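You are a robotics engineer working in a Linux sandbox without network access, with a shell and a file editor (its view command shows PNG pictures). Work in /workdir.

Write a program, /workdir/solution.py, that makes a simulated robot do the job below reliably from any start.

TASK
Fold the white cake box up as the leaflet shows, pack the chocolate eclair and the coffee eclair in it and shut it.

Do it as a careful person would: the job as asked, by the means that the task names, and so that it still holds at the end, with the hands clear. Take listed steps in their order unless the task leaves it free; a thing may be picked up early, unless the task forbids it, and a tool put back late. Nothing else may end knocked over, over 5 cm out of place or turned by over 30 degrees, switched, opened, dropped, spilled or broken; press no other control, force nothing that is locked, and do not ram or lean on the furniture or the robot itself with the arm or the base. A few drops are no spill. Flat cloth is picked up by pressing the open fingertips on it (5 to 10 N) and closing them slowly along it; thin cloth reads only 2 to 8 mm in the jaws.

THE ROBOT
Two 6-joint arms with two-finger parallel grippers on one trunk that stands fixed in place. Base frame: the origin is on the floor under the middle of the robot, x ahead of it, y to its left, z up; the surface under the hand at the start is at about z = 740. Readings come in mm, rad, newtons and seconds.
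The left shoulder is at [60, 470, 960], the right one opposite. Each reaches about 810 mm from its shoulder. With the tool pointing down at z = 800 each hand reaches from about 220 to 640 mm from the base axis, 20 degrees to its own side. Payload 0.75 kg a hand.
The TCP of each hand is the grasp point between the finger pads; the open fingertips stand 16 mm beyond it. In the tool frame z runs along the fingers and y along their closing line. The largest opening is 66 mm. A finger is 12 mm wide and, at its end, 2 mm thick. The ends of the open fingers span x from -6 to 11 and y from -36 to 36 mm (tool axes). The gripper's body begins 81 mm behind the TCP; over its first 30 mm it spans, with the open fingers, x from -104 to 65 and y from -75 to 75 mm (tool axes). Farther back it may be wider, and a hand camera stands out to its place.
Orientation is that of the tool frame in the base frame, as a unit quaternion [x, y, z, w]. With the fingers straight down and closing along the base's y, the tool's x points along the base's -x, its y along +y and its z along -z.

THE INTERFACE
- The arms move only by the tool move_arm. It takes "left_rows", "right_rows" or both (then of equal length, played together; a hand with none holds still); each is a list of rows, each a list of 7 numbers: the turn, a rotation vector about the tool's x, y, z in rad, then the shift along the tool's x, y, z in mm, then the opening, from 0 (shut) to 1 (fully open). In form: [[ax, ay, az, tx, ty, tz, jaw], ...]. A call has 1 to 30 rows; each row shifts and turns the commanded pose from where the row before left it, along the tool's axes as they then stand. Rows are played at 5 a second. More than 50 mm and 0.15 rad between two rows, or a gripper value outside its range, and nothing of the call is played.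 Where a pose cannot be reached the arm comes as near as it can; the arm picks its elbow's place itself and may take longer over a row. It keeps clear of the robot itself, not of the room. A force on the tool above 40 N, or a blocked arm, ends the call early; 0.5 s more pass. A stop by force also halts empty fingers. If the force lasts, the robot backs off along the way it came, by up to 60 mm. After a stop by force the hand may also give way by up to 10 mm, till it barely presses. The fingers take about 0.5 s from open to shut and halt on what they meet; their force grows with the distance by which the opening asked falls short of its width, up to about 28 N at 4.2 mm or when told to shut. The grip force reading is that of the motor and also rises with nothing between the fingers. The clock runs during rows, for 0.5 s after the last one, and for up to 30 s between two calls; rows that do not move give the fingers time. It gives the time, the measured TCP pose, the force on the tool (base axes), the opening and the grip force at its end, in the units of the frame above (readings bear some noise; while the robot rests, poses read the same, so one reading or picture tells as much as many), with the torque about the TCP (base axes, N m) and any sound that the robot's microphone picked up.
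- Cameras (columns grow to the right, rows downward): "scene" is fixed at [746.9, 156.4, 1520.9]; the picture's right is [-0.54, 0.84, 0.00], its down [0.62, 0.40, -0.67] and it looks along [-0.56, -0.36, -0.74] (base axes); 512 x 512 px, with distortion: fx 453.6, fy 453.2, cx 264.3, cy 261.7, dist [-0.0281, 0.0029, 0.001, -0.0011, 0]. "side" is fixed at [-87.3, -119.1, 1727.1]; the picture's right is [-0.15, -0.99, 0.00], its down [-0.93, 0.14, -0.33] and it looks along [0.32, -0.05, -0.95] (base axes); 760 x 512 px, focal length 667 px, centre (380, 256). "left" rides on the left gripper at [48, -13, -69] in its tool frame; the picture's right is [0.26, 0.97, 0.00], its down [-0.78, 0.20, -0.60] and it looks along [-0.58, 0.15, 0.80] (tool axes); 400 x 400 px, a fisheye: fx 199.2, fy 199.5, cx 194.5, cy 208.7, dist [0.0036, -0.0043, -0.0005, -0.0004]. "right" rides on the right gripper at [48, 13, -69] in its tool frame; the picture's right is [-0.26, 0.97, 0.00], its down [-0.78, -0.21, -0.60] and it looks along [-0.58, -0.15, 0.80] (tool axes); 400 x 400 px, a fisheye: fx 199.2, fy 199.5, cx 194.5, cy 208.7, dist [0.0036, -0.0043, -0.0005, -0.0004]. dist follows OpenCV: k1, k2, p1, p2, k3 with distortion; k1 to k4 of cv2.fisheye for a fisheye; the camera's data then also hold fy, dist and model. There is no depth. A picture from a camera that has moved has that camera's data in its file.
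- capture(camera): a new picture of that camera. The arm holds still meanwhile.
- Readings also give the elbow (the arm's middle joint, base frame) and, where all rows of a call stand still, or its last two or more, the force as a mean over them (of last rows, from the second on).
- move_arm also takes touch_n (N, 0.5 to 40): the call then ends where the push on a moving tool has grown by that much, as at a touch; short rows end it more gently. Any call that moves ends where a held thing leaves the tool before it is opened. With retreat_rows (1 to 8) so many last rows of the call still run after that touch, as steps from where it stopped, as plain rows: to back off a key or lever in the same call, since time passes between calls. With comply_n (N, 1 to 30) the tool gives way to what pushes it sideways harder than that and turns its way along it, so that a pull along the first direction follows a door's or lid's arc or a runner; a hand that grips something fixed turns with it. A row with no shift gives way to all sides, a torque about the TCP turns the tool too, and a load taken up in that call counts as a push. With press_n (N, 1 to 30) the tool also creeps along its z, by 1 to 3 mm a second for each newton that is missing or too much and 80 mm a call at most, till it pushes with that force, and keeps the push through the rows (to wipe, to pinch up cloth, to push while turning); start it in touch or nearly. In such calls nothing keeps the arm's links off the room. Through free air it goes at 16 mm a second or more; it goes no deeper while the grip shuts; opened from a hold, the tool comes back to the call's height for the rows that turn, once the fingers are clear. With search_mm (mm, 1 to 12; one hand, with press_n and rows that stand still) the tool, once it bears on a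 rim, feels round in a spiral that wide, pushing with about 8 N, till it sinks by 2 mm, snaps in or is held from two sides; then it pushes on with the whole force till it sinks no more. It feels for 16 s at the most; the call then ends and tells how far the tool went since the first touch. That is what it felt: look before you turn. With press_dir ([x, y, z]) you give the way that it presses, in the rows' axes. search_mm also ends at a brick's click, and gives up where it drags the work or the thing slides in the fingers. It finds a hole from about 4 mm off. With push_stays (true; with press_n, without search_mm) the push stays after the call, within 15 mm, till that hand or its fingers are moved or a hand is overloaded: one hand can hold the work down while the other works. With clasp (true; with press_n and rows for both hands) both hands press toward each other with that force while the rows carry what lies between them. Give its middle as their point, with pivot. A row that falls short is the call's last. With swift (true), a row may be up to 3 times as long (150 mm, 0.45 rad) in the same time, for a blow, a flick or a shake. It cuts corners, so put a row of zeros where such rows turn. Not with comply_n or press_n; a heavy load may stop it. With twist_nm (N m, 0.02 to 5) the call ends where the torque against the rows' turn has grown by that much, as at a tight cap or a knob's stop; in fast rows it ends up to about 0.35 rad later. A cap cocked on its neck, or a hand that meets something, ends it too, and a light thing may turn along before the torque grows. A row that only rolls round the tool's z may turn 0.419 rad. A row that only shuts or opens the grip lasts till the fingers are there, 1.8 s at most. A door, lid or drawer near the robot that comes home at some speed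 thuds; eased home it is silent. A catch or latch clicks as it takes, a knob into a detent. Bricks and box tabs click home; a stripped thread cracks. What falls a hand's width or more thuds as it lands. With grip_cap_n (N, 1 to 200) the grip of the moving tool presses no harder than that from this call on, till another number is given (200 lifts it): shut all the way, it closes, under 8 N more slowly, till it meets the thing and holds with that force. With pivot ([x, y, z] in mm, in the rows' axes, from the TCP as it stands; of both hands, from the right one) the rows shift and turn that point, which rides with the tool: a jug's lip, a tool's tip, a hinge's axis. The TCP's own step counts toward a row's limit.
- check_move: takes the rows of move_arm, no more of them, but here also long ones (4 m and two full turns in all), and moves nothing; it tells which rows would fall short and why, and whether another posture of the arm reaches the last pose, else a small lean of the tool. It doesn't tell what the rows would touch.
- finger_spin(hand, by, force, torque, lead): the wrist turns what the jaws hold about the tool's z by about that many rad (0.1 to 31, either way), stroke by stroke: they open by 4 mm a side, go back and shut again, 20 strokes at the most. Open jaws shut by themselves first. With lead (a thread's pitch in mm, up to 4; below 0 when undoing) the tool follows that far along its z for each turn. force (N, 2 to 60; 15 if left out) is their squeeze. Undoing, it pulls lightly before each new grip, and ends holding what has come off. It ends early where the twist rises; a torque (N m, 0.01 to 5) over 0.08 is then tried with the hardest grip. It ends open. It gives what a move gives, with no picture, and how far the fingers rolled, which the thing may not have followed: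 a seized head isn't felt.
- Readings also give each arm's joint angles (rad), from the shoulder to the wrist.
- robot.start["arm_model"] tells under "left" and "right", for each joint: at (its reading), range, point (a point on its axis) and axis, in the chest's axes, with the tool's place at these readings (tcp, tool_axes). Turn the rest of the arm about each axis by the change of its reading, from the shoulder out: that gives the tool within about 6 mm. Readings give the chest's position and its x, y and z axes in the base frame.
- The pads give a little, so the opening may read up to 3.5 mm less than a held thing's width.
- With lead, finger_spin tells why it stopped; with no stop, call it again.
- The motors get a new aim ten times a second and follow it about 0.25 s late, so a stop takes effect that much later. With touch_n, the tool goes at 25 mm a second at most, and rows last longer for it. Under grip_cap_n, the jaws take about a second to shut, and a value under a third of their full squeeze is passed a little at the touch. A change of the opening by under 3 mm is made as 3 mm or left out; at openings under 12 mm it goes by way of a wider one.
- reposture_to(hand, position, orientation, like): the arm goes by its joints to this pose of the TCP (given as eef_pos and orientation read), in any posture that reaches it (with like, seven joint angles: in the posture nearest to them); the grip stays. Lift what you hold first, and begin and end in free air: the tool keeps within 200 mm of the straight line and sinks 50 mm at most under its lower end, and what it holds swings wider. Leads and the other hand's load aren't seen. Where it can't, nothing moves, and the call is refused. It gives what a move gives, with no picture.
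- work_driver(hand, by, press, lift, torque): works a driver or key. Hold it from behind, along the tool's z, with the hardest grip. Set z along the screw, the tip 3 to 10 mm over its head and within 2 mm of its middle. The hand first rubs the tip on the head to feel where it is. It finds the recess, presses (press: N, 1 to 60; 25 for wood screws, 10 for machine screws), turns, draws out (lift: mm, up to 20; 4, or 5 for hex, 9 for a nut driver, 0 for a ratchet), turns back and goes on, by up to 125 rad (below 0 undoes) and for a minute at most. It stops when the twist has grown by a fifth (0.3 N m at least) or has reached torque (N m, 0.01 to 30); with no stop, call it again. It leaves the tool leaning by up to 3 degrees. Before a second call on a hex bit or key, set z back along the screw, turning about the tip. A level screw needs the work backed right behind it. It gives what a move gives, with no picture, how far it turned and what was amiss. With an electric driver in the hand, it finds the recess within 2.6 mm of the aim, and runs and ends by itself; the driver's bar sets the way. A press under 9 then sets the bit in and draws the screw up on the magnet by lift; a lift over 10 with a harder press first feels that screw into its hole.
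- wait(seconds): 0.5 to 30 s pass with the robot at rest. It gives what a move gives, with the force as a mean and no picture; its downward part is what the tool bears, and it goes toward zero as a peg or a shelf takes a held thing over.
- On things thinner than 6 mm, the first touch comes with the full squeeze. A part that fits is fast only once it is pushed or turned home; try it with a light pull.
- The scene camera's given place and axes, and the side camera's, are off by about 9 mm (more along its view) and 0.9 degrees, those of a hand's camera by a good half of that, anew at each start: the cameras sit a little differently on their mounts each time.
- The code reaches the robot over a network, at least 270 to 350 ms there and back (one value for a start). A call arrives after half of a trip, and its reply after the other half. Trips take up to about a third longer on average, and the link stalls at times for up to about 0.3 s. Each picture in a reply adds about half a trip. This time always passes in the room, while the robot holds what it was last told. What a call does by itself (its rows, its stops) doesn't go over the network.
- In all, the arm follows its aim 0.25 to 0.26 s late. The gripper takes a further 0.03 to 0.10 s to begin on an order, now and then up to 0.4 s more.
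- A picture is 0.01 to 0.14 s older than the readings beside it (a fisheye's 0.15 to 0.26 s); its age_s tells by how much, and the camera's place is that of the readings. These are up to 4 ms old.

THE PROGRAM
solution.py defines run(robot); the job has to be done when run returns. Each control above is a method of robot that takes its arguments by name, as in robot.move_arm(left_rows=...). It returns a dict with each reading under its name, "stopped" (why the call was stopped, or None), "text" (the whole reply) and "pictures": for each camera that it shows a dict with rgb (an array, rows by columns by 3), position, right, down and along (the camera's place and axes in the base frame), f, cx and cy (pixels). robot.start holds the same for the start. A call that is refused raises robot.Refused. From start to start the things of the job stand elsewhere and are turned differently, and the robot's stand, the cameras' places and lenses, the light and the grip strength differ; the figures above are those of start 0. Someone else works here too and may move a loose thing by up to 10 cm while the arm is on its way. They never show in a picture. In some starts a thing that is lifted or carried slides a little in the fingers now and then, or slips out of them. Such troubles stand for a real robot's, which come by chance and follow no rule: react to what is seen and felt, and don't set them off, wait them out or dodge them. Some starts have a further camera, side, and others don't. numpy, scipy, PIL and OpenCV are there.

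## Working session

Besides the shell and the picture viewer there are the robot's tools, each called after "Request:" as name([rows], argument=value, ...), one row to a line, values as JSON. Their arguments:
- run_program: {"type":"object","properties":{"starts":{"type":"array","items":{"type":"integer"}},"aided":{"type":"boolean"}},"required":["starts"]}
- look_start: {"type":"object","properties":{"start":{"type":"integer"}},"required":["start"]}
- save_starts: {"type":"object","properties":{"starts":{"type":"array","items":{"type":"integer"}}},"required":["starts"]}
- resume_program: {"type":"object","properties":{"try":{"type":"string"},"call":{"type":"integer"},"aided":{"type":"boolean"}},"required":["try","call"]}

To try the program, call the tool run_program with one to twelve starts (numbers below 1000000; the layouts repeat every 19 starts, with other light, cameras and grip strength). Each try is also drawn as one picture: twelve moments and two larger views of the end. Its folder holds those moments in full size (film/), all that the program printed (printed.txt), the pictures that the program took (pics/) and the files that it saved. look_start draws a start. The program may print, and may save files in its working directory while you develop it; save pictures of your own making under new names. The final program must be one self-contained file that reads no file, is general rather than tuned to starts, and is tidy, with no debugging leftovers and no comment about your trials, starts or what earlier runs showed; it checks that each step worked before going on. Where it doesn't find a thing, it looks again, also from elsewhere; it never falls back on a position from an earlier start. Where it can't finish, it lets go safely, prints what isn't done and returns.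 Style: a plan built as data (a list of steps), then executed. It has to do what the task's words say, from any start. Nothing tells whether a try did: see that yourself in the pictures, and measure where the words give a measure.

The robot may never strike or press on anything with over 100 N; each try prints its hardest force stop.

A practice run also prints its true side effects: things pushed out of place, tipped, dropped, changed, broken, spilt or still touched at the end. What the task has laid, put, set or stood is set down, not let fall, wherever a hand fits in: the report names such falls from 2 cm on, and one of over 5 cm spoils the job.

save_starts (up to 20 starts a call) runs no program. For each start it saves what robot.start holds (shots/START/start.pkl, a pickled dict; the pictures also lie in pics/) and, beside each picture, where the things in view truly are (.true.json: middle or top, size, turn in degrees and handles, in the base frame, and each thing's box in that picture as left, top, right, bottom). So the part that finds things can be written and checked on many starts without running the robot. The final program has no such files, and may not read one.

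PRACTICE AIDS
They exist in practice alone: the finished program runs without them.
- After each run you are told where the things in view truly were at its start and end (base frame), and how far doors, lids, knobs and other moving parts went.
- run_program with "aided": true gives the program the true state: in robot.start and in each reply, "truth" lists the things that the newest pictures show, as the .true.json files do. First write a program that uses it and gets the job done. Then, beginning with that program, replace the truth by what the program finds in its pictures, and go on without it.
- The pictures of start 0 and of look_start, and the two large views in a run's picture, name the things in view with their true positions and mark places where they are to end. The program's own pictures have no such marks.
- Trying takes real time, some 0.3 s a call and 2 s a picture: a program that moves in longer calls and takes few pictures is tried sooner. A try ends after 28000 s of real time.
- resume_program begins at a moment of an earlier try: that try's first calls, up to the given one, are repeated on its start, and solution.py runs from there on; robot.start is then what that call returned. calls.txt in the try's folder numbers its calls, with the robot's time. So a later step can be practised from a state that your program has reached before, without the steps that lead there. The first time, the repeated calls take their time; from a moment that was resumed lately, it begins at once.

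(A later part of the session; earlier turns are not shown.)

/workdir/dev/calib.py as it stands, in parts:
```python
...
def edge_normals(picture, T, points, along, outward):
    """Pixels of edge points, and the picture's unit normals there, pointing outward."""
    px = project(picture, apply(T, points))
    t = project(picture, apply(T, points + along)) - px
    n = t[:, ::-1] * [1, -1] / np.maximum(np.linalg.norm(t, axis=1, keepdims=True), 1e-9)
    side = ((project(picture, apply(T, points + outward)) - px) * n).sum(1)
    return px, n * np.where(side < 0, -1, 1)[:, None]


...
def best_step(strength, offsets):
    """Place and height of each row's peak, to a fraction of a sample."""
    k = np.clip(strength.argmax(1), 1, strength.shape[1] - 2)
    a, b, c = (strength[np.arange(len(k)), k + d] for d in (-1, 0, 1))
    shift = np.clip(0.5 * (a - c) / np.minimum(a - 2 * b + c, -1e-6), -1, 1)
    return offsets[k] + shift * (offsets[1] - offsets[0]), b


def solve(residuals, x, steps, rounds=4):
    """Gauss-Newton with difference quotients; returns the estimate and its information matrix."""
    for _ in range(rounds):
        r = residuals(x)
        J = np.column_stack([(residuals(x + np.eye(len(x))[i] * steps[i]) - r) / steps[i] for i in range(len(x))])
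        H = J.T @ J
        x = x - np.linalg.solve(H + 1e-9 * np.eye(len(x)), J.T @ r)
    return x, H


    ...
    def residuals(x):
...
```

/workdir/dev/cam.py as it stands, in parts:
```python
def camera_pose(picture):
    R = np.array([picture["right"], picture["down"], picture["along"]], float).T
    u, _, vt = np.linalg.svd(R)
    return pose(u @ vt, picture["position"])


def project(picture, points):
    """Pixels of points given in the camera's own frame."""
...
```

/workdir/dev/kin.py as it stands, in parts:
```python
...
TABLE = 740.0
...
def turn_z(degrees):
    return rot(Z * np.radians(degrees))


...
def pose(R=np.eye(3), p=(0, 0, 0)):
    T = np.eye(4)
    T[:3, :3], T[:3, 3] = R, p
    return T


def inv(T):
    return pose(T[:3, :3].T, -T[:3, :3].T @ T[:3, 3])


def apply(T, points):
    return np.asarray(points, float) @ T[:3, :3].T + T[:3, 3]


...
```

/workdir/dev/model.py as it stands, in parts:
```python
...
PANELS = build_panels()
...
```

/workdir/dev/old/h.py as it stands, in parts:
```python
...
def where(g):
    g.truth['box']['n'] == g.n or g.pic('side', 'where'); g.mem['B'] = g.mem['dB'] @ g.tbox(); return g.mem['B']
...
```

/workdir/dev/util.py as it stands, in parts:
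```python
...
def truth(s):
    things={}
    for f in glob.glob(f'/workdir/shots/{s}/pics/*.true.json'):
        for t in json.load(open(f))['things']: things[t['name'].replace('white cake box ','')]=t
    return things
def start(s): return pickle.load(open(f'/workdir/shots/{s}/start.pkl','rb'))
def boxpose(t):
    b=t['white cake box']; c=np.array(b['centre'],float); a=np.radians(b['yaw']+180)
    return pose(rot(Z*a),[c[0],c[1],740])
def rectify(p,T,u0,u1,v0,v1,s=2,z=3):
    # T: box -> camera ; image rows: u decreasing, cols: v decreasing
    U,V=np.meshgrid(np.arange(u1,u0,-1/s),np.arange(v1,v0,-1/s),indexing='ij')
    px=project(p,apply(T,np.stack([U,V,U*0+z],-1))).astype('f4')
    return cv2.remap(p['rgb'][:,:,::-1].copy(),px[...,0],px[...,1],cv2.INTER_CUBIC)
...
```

View /workdir/v/m.png

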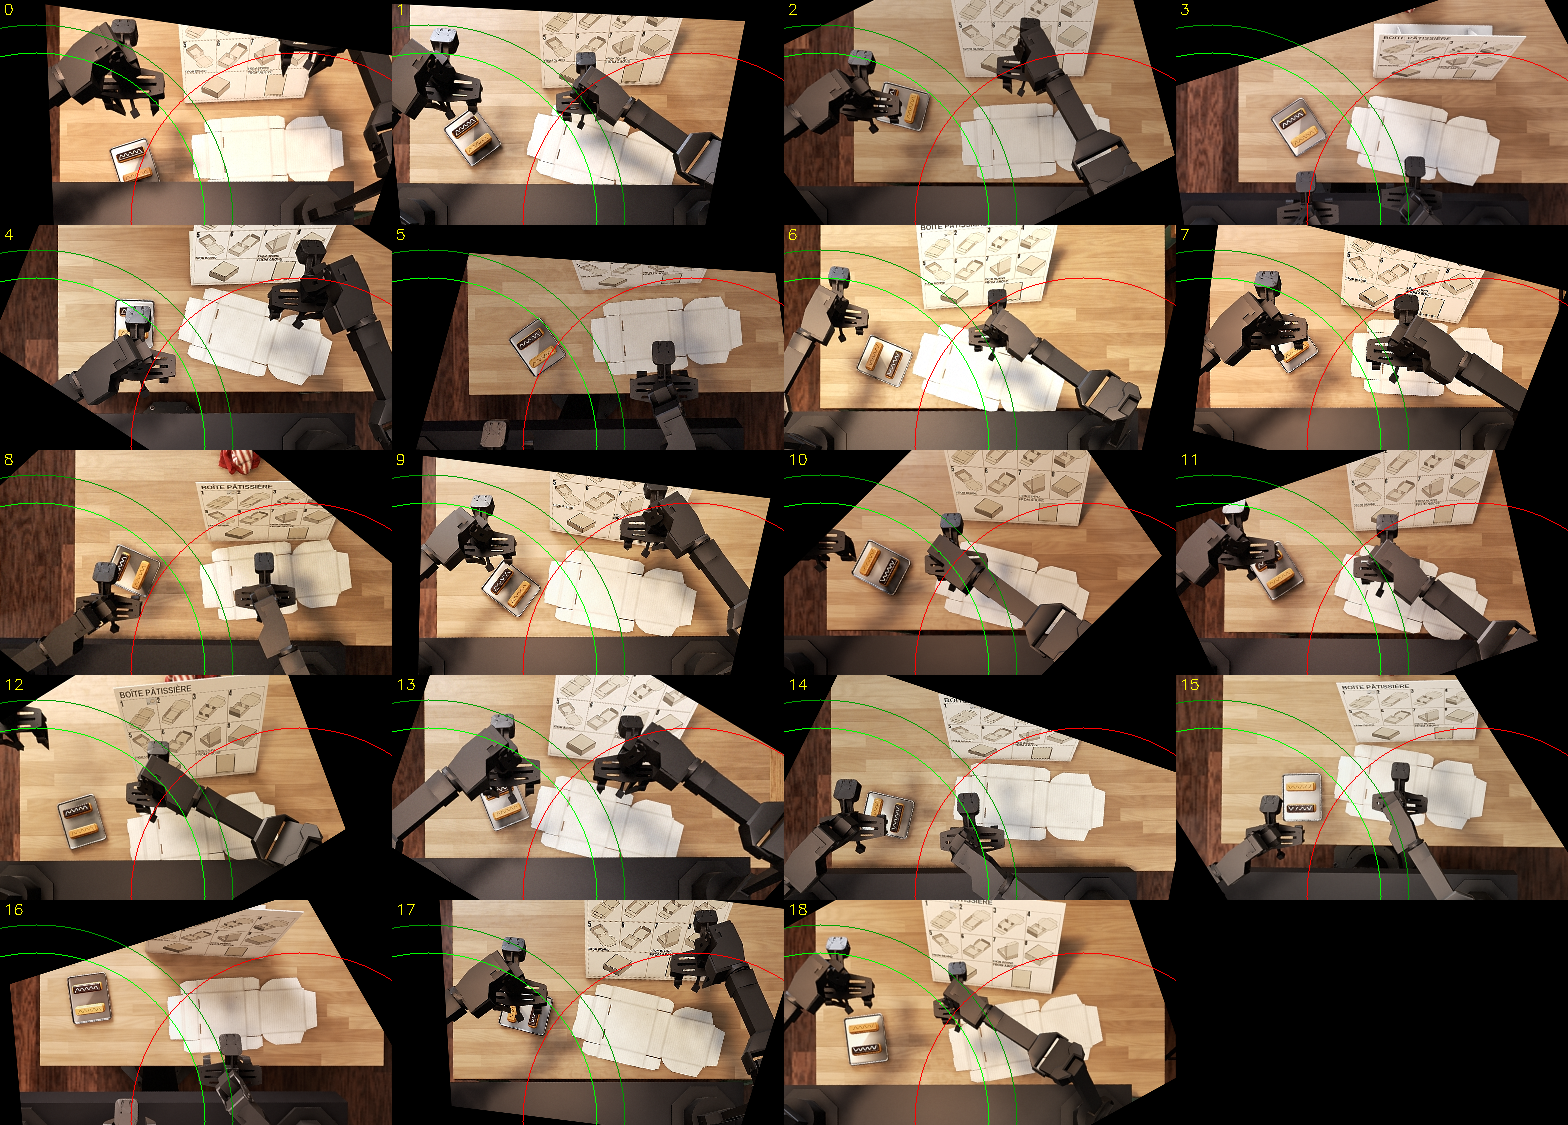

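```bash
cd /workdir; cat > /tmp/a.py <<'E'
exec(open('/workdir/dev/util.py').read()); exec(open('/workdir/dev/rig.py').read())
def mask(p,T):
    m=np.zeros(p['rgb'].shape[:2],'u1')
    for n,(_,_,_,o) in PANELS.items():
        pts=np.concatenate([a+(b-a)*np.linspace(0,1,6)[:,None] for a,b in zip(o,np.roll(o,-1,0))])
        P=apply(T,np.c_[pts,np.full(len(pts),3)])
        cv2.fillPoly(m,[project(p,P).round().astype('i4')],1)
    return m
for i in range(19):
    st=start(i); B=boxpose(truth(i)); o=f'{i:2d}'
    for cam in ('side','scene','right'):
        p=st['pictures'][cam]; m=mask(p,inv(camera_pose(p))@B); rgb=cv2.GaussianBlur(p['rgb'].astype('f4'),(0,0),1)
        c=np.log((rgb[...,2]+10)/(rgb[...,0]+10)); v=rgb[...,0]
        k=np.ones((15,15),'u1'); ins=cv2.erode(m,k)>0; ring=(cv2.dilate(m,k,iterations=3)>0)&~(cv2.dilate(m,k)>0)
        f=lambda s:(f"{100*np.median(c[s]):4.0f} {100*np.percentile(c[s],10):4.0f} {100*np.percentile(c[s],75):4.0f} v{np.median(v[s]):3.0f}" if s.sum()>50 else ' '*19)
        o+=f" | {f(ins&(v>130))} / {f(ring&(v>130))}"
    print(o)
E
python3 /tmp/a.py
```

```text
 0 |   -9  -15   -7 v254 /  -64  -70  -60 v202 |   -8  -10   -7 v252 /  -57  -64  -54 v193 |  -17  -19  -17 v232 /  -61  -72  -54 v187
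 1 |   -9  -16   -5 v238 /  -41  -47  -37 v220 |   -9  -15   -6 v224 /  -59  -65  -41 v195 |  -12  -20  -10 v226 /  -63  -83  -51 v188
 2 |  -12  -14  -11 v200 /  -55  -64  -50 v165 |  -12  -14  -11 v239 /  -57  -61  -54 v194 |   -8  -14   -4 v254 /  -60  -69  -54 v211
 3 |   -6  -12   -6 v218 /  -55  -65  -46 v168 |   -6  -13   -0 v254 /  -54  -59  -48 v195 |   -5  -11   -4 v250 /  -48  -67  -42 v193
 4 |   -8  -10   -6 v236 /  -54  -66  -47 v194 |  -18  -21  -17 v210 /  -65  -72  -62 v170 |  -22  -25  -21 v239 /  -68  -83  -63 v191
 5 |  -12  -14  -11 v192 /  -54  -65  -49 v158 |  -19  -36  -18 v239 /  -53  -63  -25 v204 |   -7   -8   -5 v244 /  -47  -57  -42 v199
 6 |   -3  -10   -0 v254 /  -45  -58  -32 v237 |  -19  -21  -16 v240 /  -68  -83  -60 v196 |   -9  -15   -6 v254 /  -56  -72  -50 v221
 7 |  -14  -19  -10 v253 /  -64  -76  -57 v208 |  -18  -20  -16 v244 /  -60  -68  -44 v202 |  -16  -18  -13 v233 /  -57  -72  -45 v195
 8 |  -24  -27  -18 v222 /  -60  -80  -46 v190 |  -26  -31  -18 v230 /  -67  -89  -58 v182 |  -24  -28  -17 v238 /  -66  -81  -56 v197
 9 |  -15  -19   -9 v248 /  -57  -74  -46 v211 |  -10  -18   -4 v254 /  -55  -68  -39 v196 |  -13  -16   -8 v240 /  -55  -73  -49 v206
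10 |  -20  -23  -15 v217 /  -74  -81  -62 v168 |  -14  -20  -12 v221 /  -73  -80  -65 v169 |  -15  -21  -14 v231 /  -67  -85  -61 v195
11 |  -12  -17  -10 v224 /  -61  -77  -50 v186 |  -12  -16   -5 v242 /  -64  -77  -57 v200 |  -20  -25  -14 v245 /  -65  -86  -56 v206
12 |  -23  -27  -15 v212 /  -73  -79  -56 v172 |  -27  -30  -23 v229 /  -74  -83  -70 v184 |  -26  -31  -18 v234 /  -77  -87  -63 v187
13 |   -6   -8   -5 v232 /  -52  -65  -45 v177 |  -18  -21  -14 v250 /  -64  -71  -47 v203 |   -8  -15   -4 v253 /  -54  -70  -42 v196
14 |   -8  -10   -7 v232 /  -51  -59  -40 v186 |  -14  -15  -14 v249 /  -54  -64  -27 v204 |  -15  -17  -13 v243 /  -47  -66  -20 v208
15 |   -9  -10   -7 v222 /  -45  -56  -31 v187 |  -11  -13   -6 v251 /  -52  -59  -43 v206 |  -10  -12   -3 v253 /  -53  -65  -32 v208
16 |  -17  -29  -13 v209 /  -66  -76  -54 v180 |  -14  -28   -4 v247 /  -58  -84  -51 v231 |  -16  -28   -6 v245 /  -56  -75  -39 v212
17 |  -14  -17  -10 v227 /  -59  -71  -52 v180 |  -16  -20  -11 v251 /  -59  -67  -43 v195 |  -15  -18  -12 v233 /  -66  -74  -59 v180
18 |  -17  -19  -16 v237 /  -68  -76  -58 v190 |  -12  -13  -10 v232 /  -64  -73  -53 v193 |  -13  -16  -11 v252 /  -66  -81  -58 v208
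```

```bash
cd /workdir; cat > /tmp/a.py <<'E'
exec(open('/workdir/dev/util.py').read()); exec(open('/workdir/dev/rig.py').read())
ims=[]
for i in (0,3,5,6,10,15,16,18):
    st=start(i); t=truth(i); c=t['chocolate eclair']['centre']
    row=[]
    for cam in ('side','scene','left'):
        p=st['pictures'][cam]; T=inv(camera_pose(p))@pose(p=[c[0],c[1],740])
        row.append(rectify(p,T,-130,130,-130,130,s=.7,z=20))
    ims.append(np.vstack(row))
top=np.hstack(ims)
row=[cv2.resize(start(i)['pictures']['scene']['rgb'][:,:,::-1],(364,364),interpolation=cv2.INTER_AREA) for i in (3,8,10,16)]
cv2.imwrite('/workdir/v/m.png',np.vstack([top,np.hstack(row)]))
E
python3 /tmp/a.py && echo ok
```

```text
ok
```

View /workdir/v/m.png

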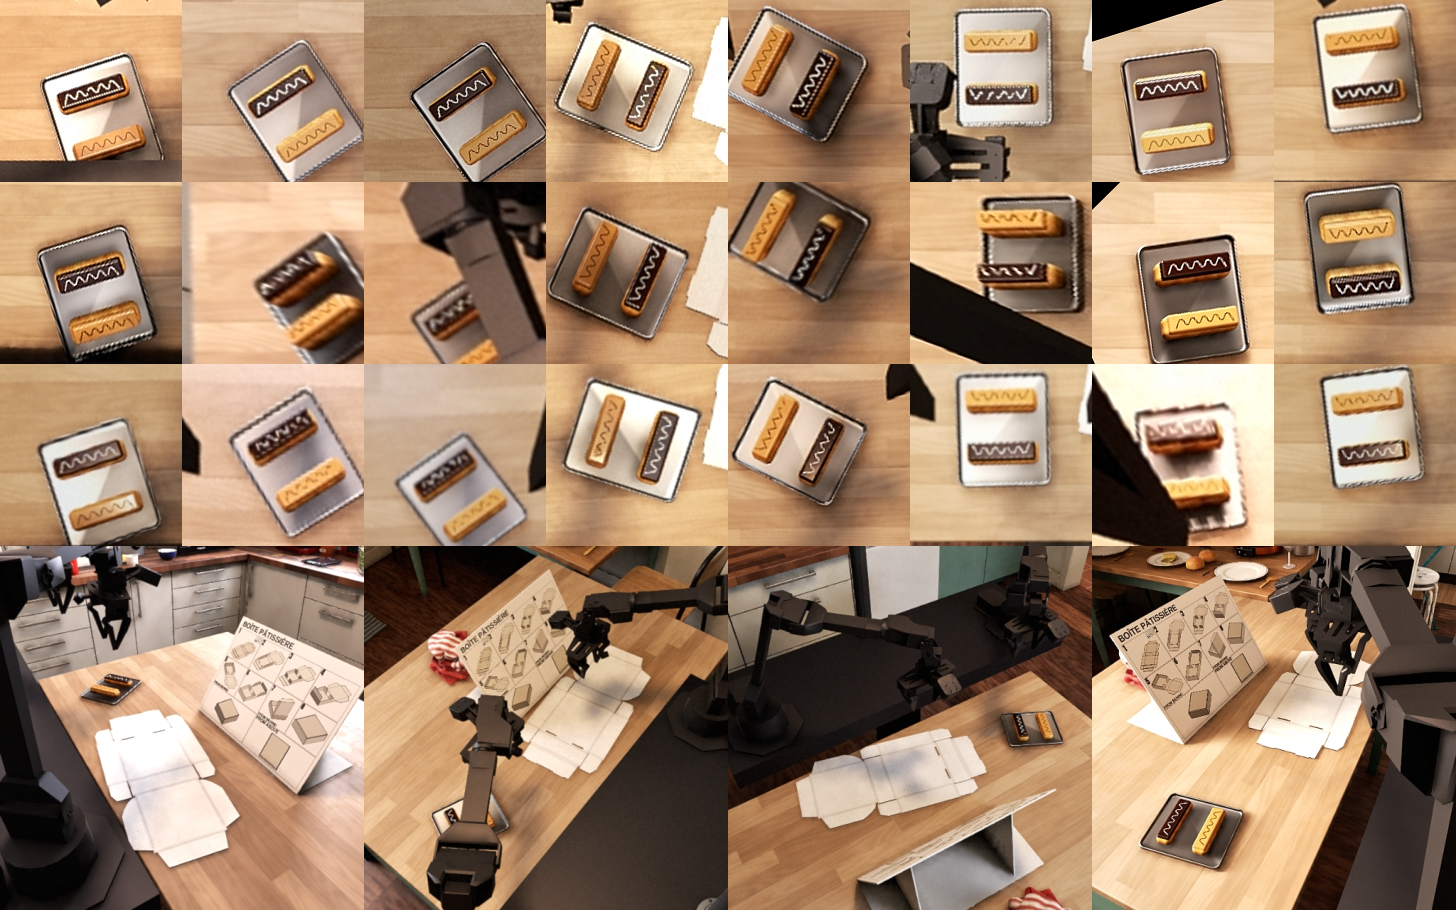

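```bash
cd /workdir; cp dev/calib.py dev/old/calib.py; cat > dev/see.py <<'E'


# ---------------------------------------------------------------- seeing


def ramp(x, low, high):
    return np.clip((x - low) / (high - low), 0, 1)


def sample(image, pixels):
    return cv2.remap(image, pixels[..., 0].astype("f4"), pixels[..., 1].astype("f4"), cv2.INTER_LINEAR)


def best_step(strength, offsets):
    """Place and height of each row's peak, to a fraction of a sample."""
    k = np.clip(strength.argmax(1), 1, strength.shape[1] - 2)
    a, b, c = (strength[np.arange(len(k)), k + d] for d in (-1, 0, 1))
    shift = np.clip(0.5 * (a - c) / np.minimum(a - 2 * b + c, -1e-6), -1, 1)
    return offsets[k] + shift * (offsets[1] - offsets[0]), b


def edge_normals(picture, T, points, along, outward):
    """Pixels of edge points, and the picture's unit normals there, pointing outward."""
    px = project(picture, apply(T, points))
    t = project(picture, apply(T, points + along)) - px
    n = t[:, ::-1] * [1, -1] / np.maximum(np.linalg.norm(t, axis=1, keepdims=True), 1e-9)
    side = ((project(picture, apply(T, points + outward)) - px) * n).sum(1)
    return px, n * np.where(side < 0, -1, 1)[:, None]


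def solve(residuals, x, steps, rounds):
    """Gauss-Newton with difference quotients; returns the estimate and its information matrix."""
    for _ in range(rounds):
        r = residuals(x)
        J = np.column_stack([(residuals(x + e * step) - r) / step for e, step in zip(np.eye(len(x)), steps)])
        H = J.T @ J
        x = x - np.linalg.solve(H + 1e-9 * np.eye(len(x)), J.T @ r)
    return x, H


TWIST_STEPS = np.array([1e-4] * 3 + [1e-2] * 3)
WORK_AREA = np.array(list(product(range(270, 560, 8), range(-600, 380, 8), [TABLE])), float)


class View:
    """A picture, its camera's pose and how well that is known (rad, mm), and what each pixel seems to be.

    white is 1 on board, -1 on wood and 0 where it is too dark to tell; pastry is 1 on an eclair."""

    def __init__(self, picture, camera, doubt):
        self.picture, self.T, self.doubt = picture, inv(camera), np.repeat(doubt, 3)
        red, _, self.blue = cv2.split(cv2.GaussianBlur(picture["rgb"].astype("f4"), (0, 0), 0.7))
        self.tint = np.log((self.blue + 10) / (red + 10))
        table = self.pixels(WORK_AREA)[None]
        self.light = red / max(np.percentile(sample(red, table), 96), 60)
        tints = np.sort(sample(self.tint, table)[sample(self.light, table) > 0.5])
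        wood, board = tint_levels(tints)
        white = 2 * ramp(self.tint, 0.7 * wood + 0.3 * board, 0.25 * wood + 0.75 * board) - 1
        self.white = white * np.where(white > 0, ramp(self.light, 0.35, 0.55), ramp(self.light, 0.15, 0.3))
        self.wood = wood

    def pixels(self, points):
        return project(self.picture, apply(self.T, points))

    def cover(self, polygons):
        """The pixels that polygons in the base frame cover."""
        mask = np.zeros(self.white.shape, "u1")
        for polygon in polygons:
            cv2.fillPoly(mask, [np.round(self.pixels(polygon) * 8).astype("i4")], 1, shift=3)
        return mask


def tint_levels(tints):
    """The tints of wood and of board, from the sorted tints of the table's lit pixels."""
    if len(tints) < 20:
        return -0.58, -0.14
    count = np.arange(1, len(tints))
    low = np.cumsum(tints)[:-1] / count
    high = (tints.sum() - low * count) / count[::-1]
    split = np.argmax(count * count[::-1] * (high - low) ** 2) + 1
    wood, board = np.median(tints[:split]), np.median(tints[split:])
    if board - wood < 0.25 or board < -0.38:
        wood = np.median(tints)
        board = wood + 0.42
    return wood, board


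def search(layers, centre, reach, step, rounds=2):
    """The place on the table (x, y, yaw) at which a pattern scores best, and that score.

    Each layer is a view, an image of it, the pattern's points and their weights."""
    centre, reach, step = (np.array(a, float) for a in (centre, reach, step))
    for _ in range(rounds):
        xs, ys, yaws = (c + s * np.arange(-round(r / s), round(r / s) + 1) for c, r, s in zip(centre, reach, step))
        spots = np.array(list(product(xs, ys, [TABLE])))
        scores = np.array([sum(sample(image, view.pixels(spots[:, None] + points @ turn_z(yaw).T)) @ weights
                               for view, image, points, weights in layers) for yaw in yaws])
        i, j = np.unravel_index(scores.argmax(), scores.shape)
        centre, reach, step = np.array([*spots[j, :2], yaws[i]]), step, step / 3
    return centre, scores.max()
E
cat > /tmp/a.py <<'E'
exec(open('/workdir/dev/util.py').read()); exec(open('/workdir/dev/rig.py').read()); exec(open('/workdir/dev/see.py').read())
ims=[]
for i,cam in ((0,'side'),(8,'scene'),(2,'right'),(14,'right'),(7,'left'),(18,'scene')):
    st=start(i); t=truth(i)['cake box leaflet']; p=st['pictures'][cam]; v=View(p,camera_pose(p),(0,0))
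    L=pose(turn_z(t['yaw']+90),[*t['centre'][:2],740]); im=p['rgb'][:,:,::-1].copy()
    for back,col in ((193,(255,0,0)),(110,(0,255,0))):
        P=np.array([[-96.5,-210,0],[-96.5,210,0],[-96.5+back,210,265],[-96.5+back,-210,265]])
        P=np.concatenate([a+(b-a)*np.linspace(0,1,12)[:,None] for a,b in zip(P,np.roll(P,-1,0))])
        cv2.polylines(im,[v.pixels(apply(L,P)).round().astype('i4')],True,col,1)
    w=cv2.cvtColor((127+127*v.white).astype('u1'),cv2.COLOR_GRAY2BGR)
    f=lambda a:cv2.resize(a[:,:a.shape[0]] if cam!='side' else a[:,150:662],(260,260),interpolation=cv2.INTER_AREA)
    ims.append(np.vstack([f(im),f(w)]))
cv2.imwrite('/workdir/v/m.png',np.hstack(ims))
E
python3 /tmp/a.py && echo ok
```

```text
ok
```

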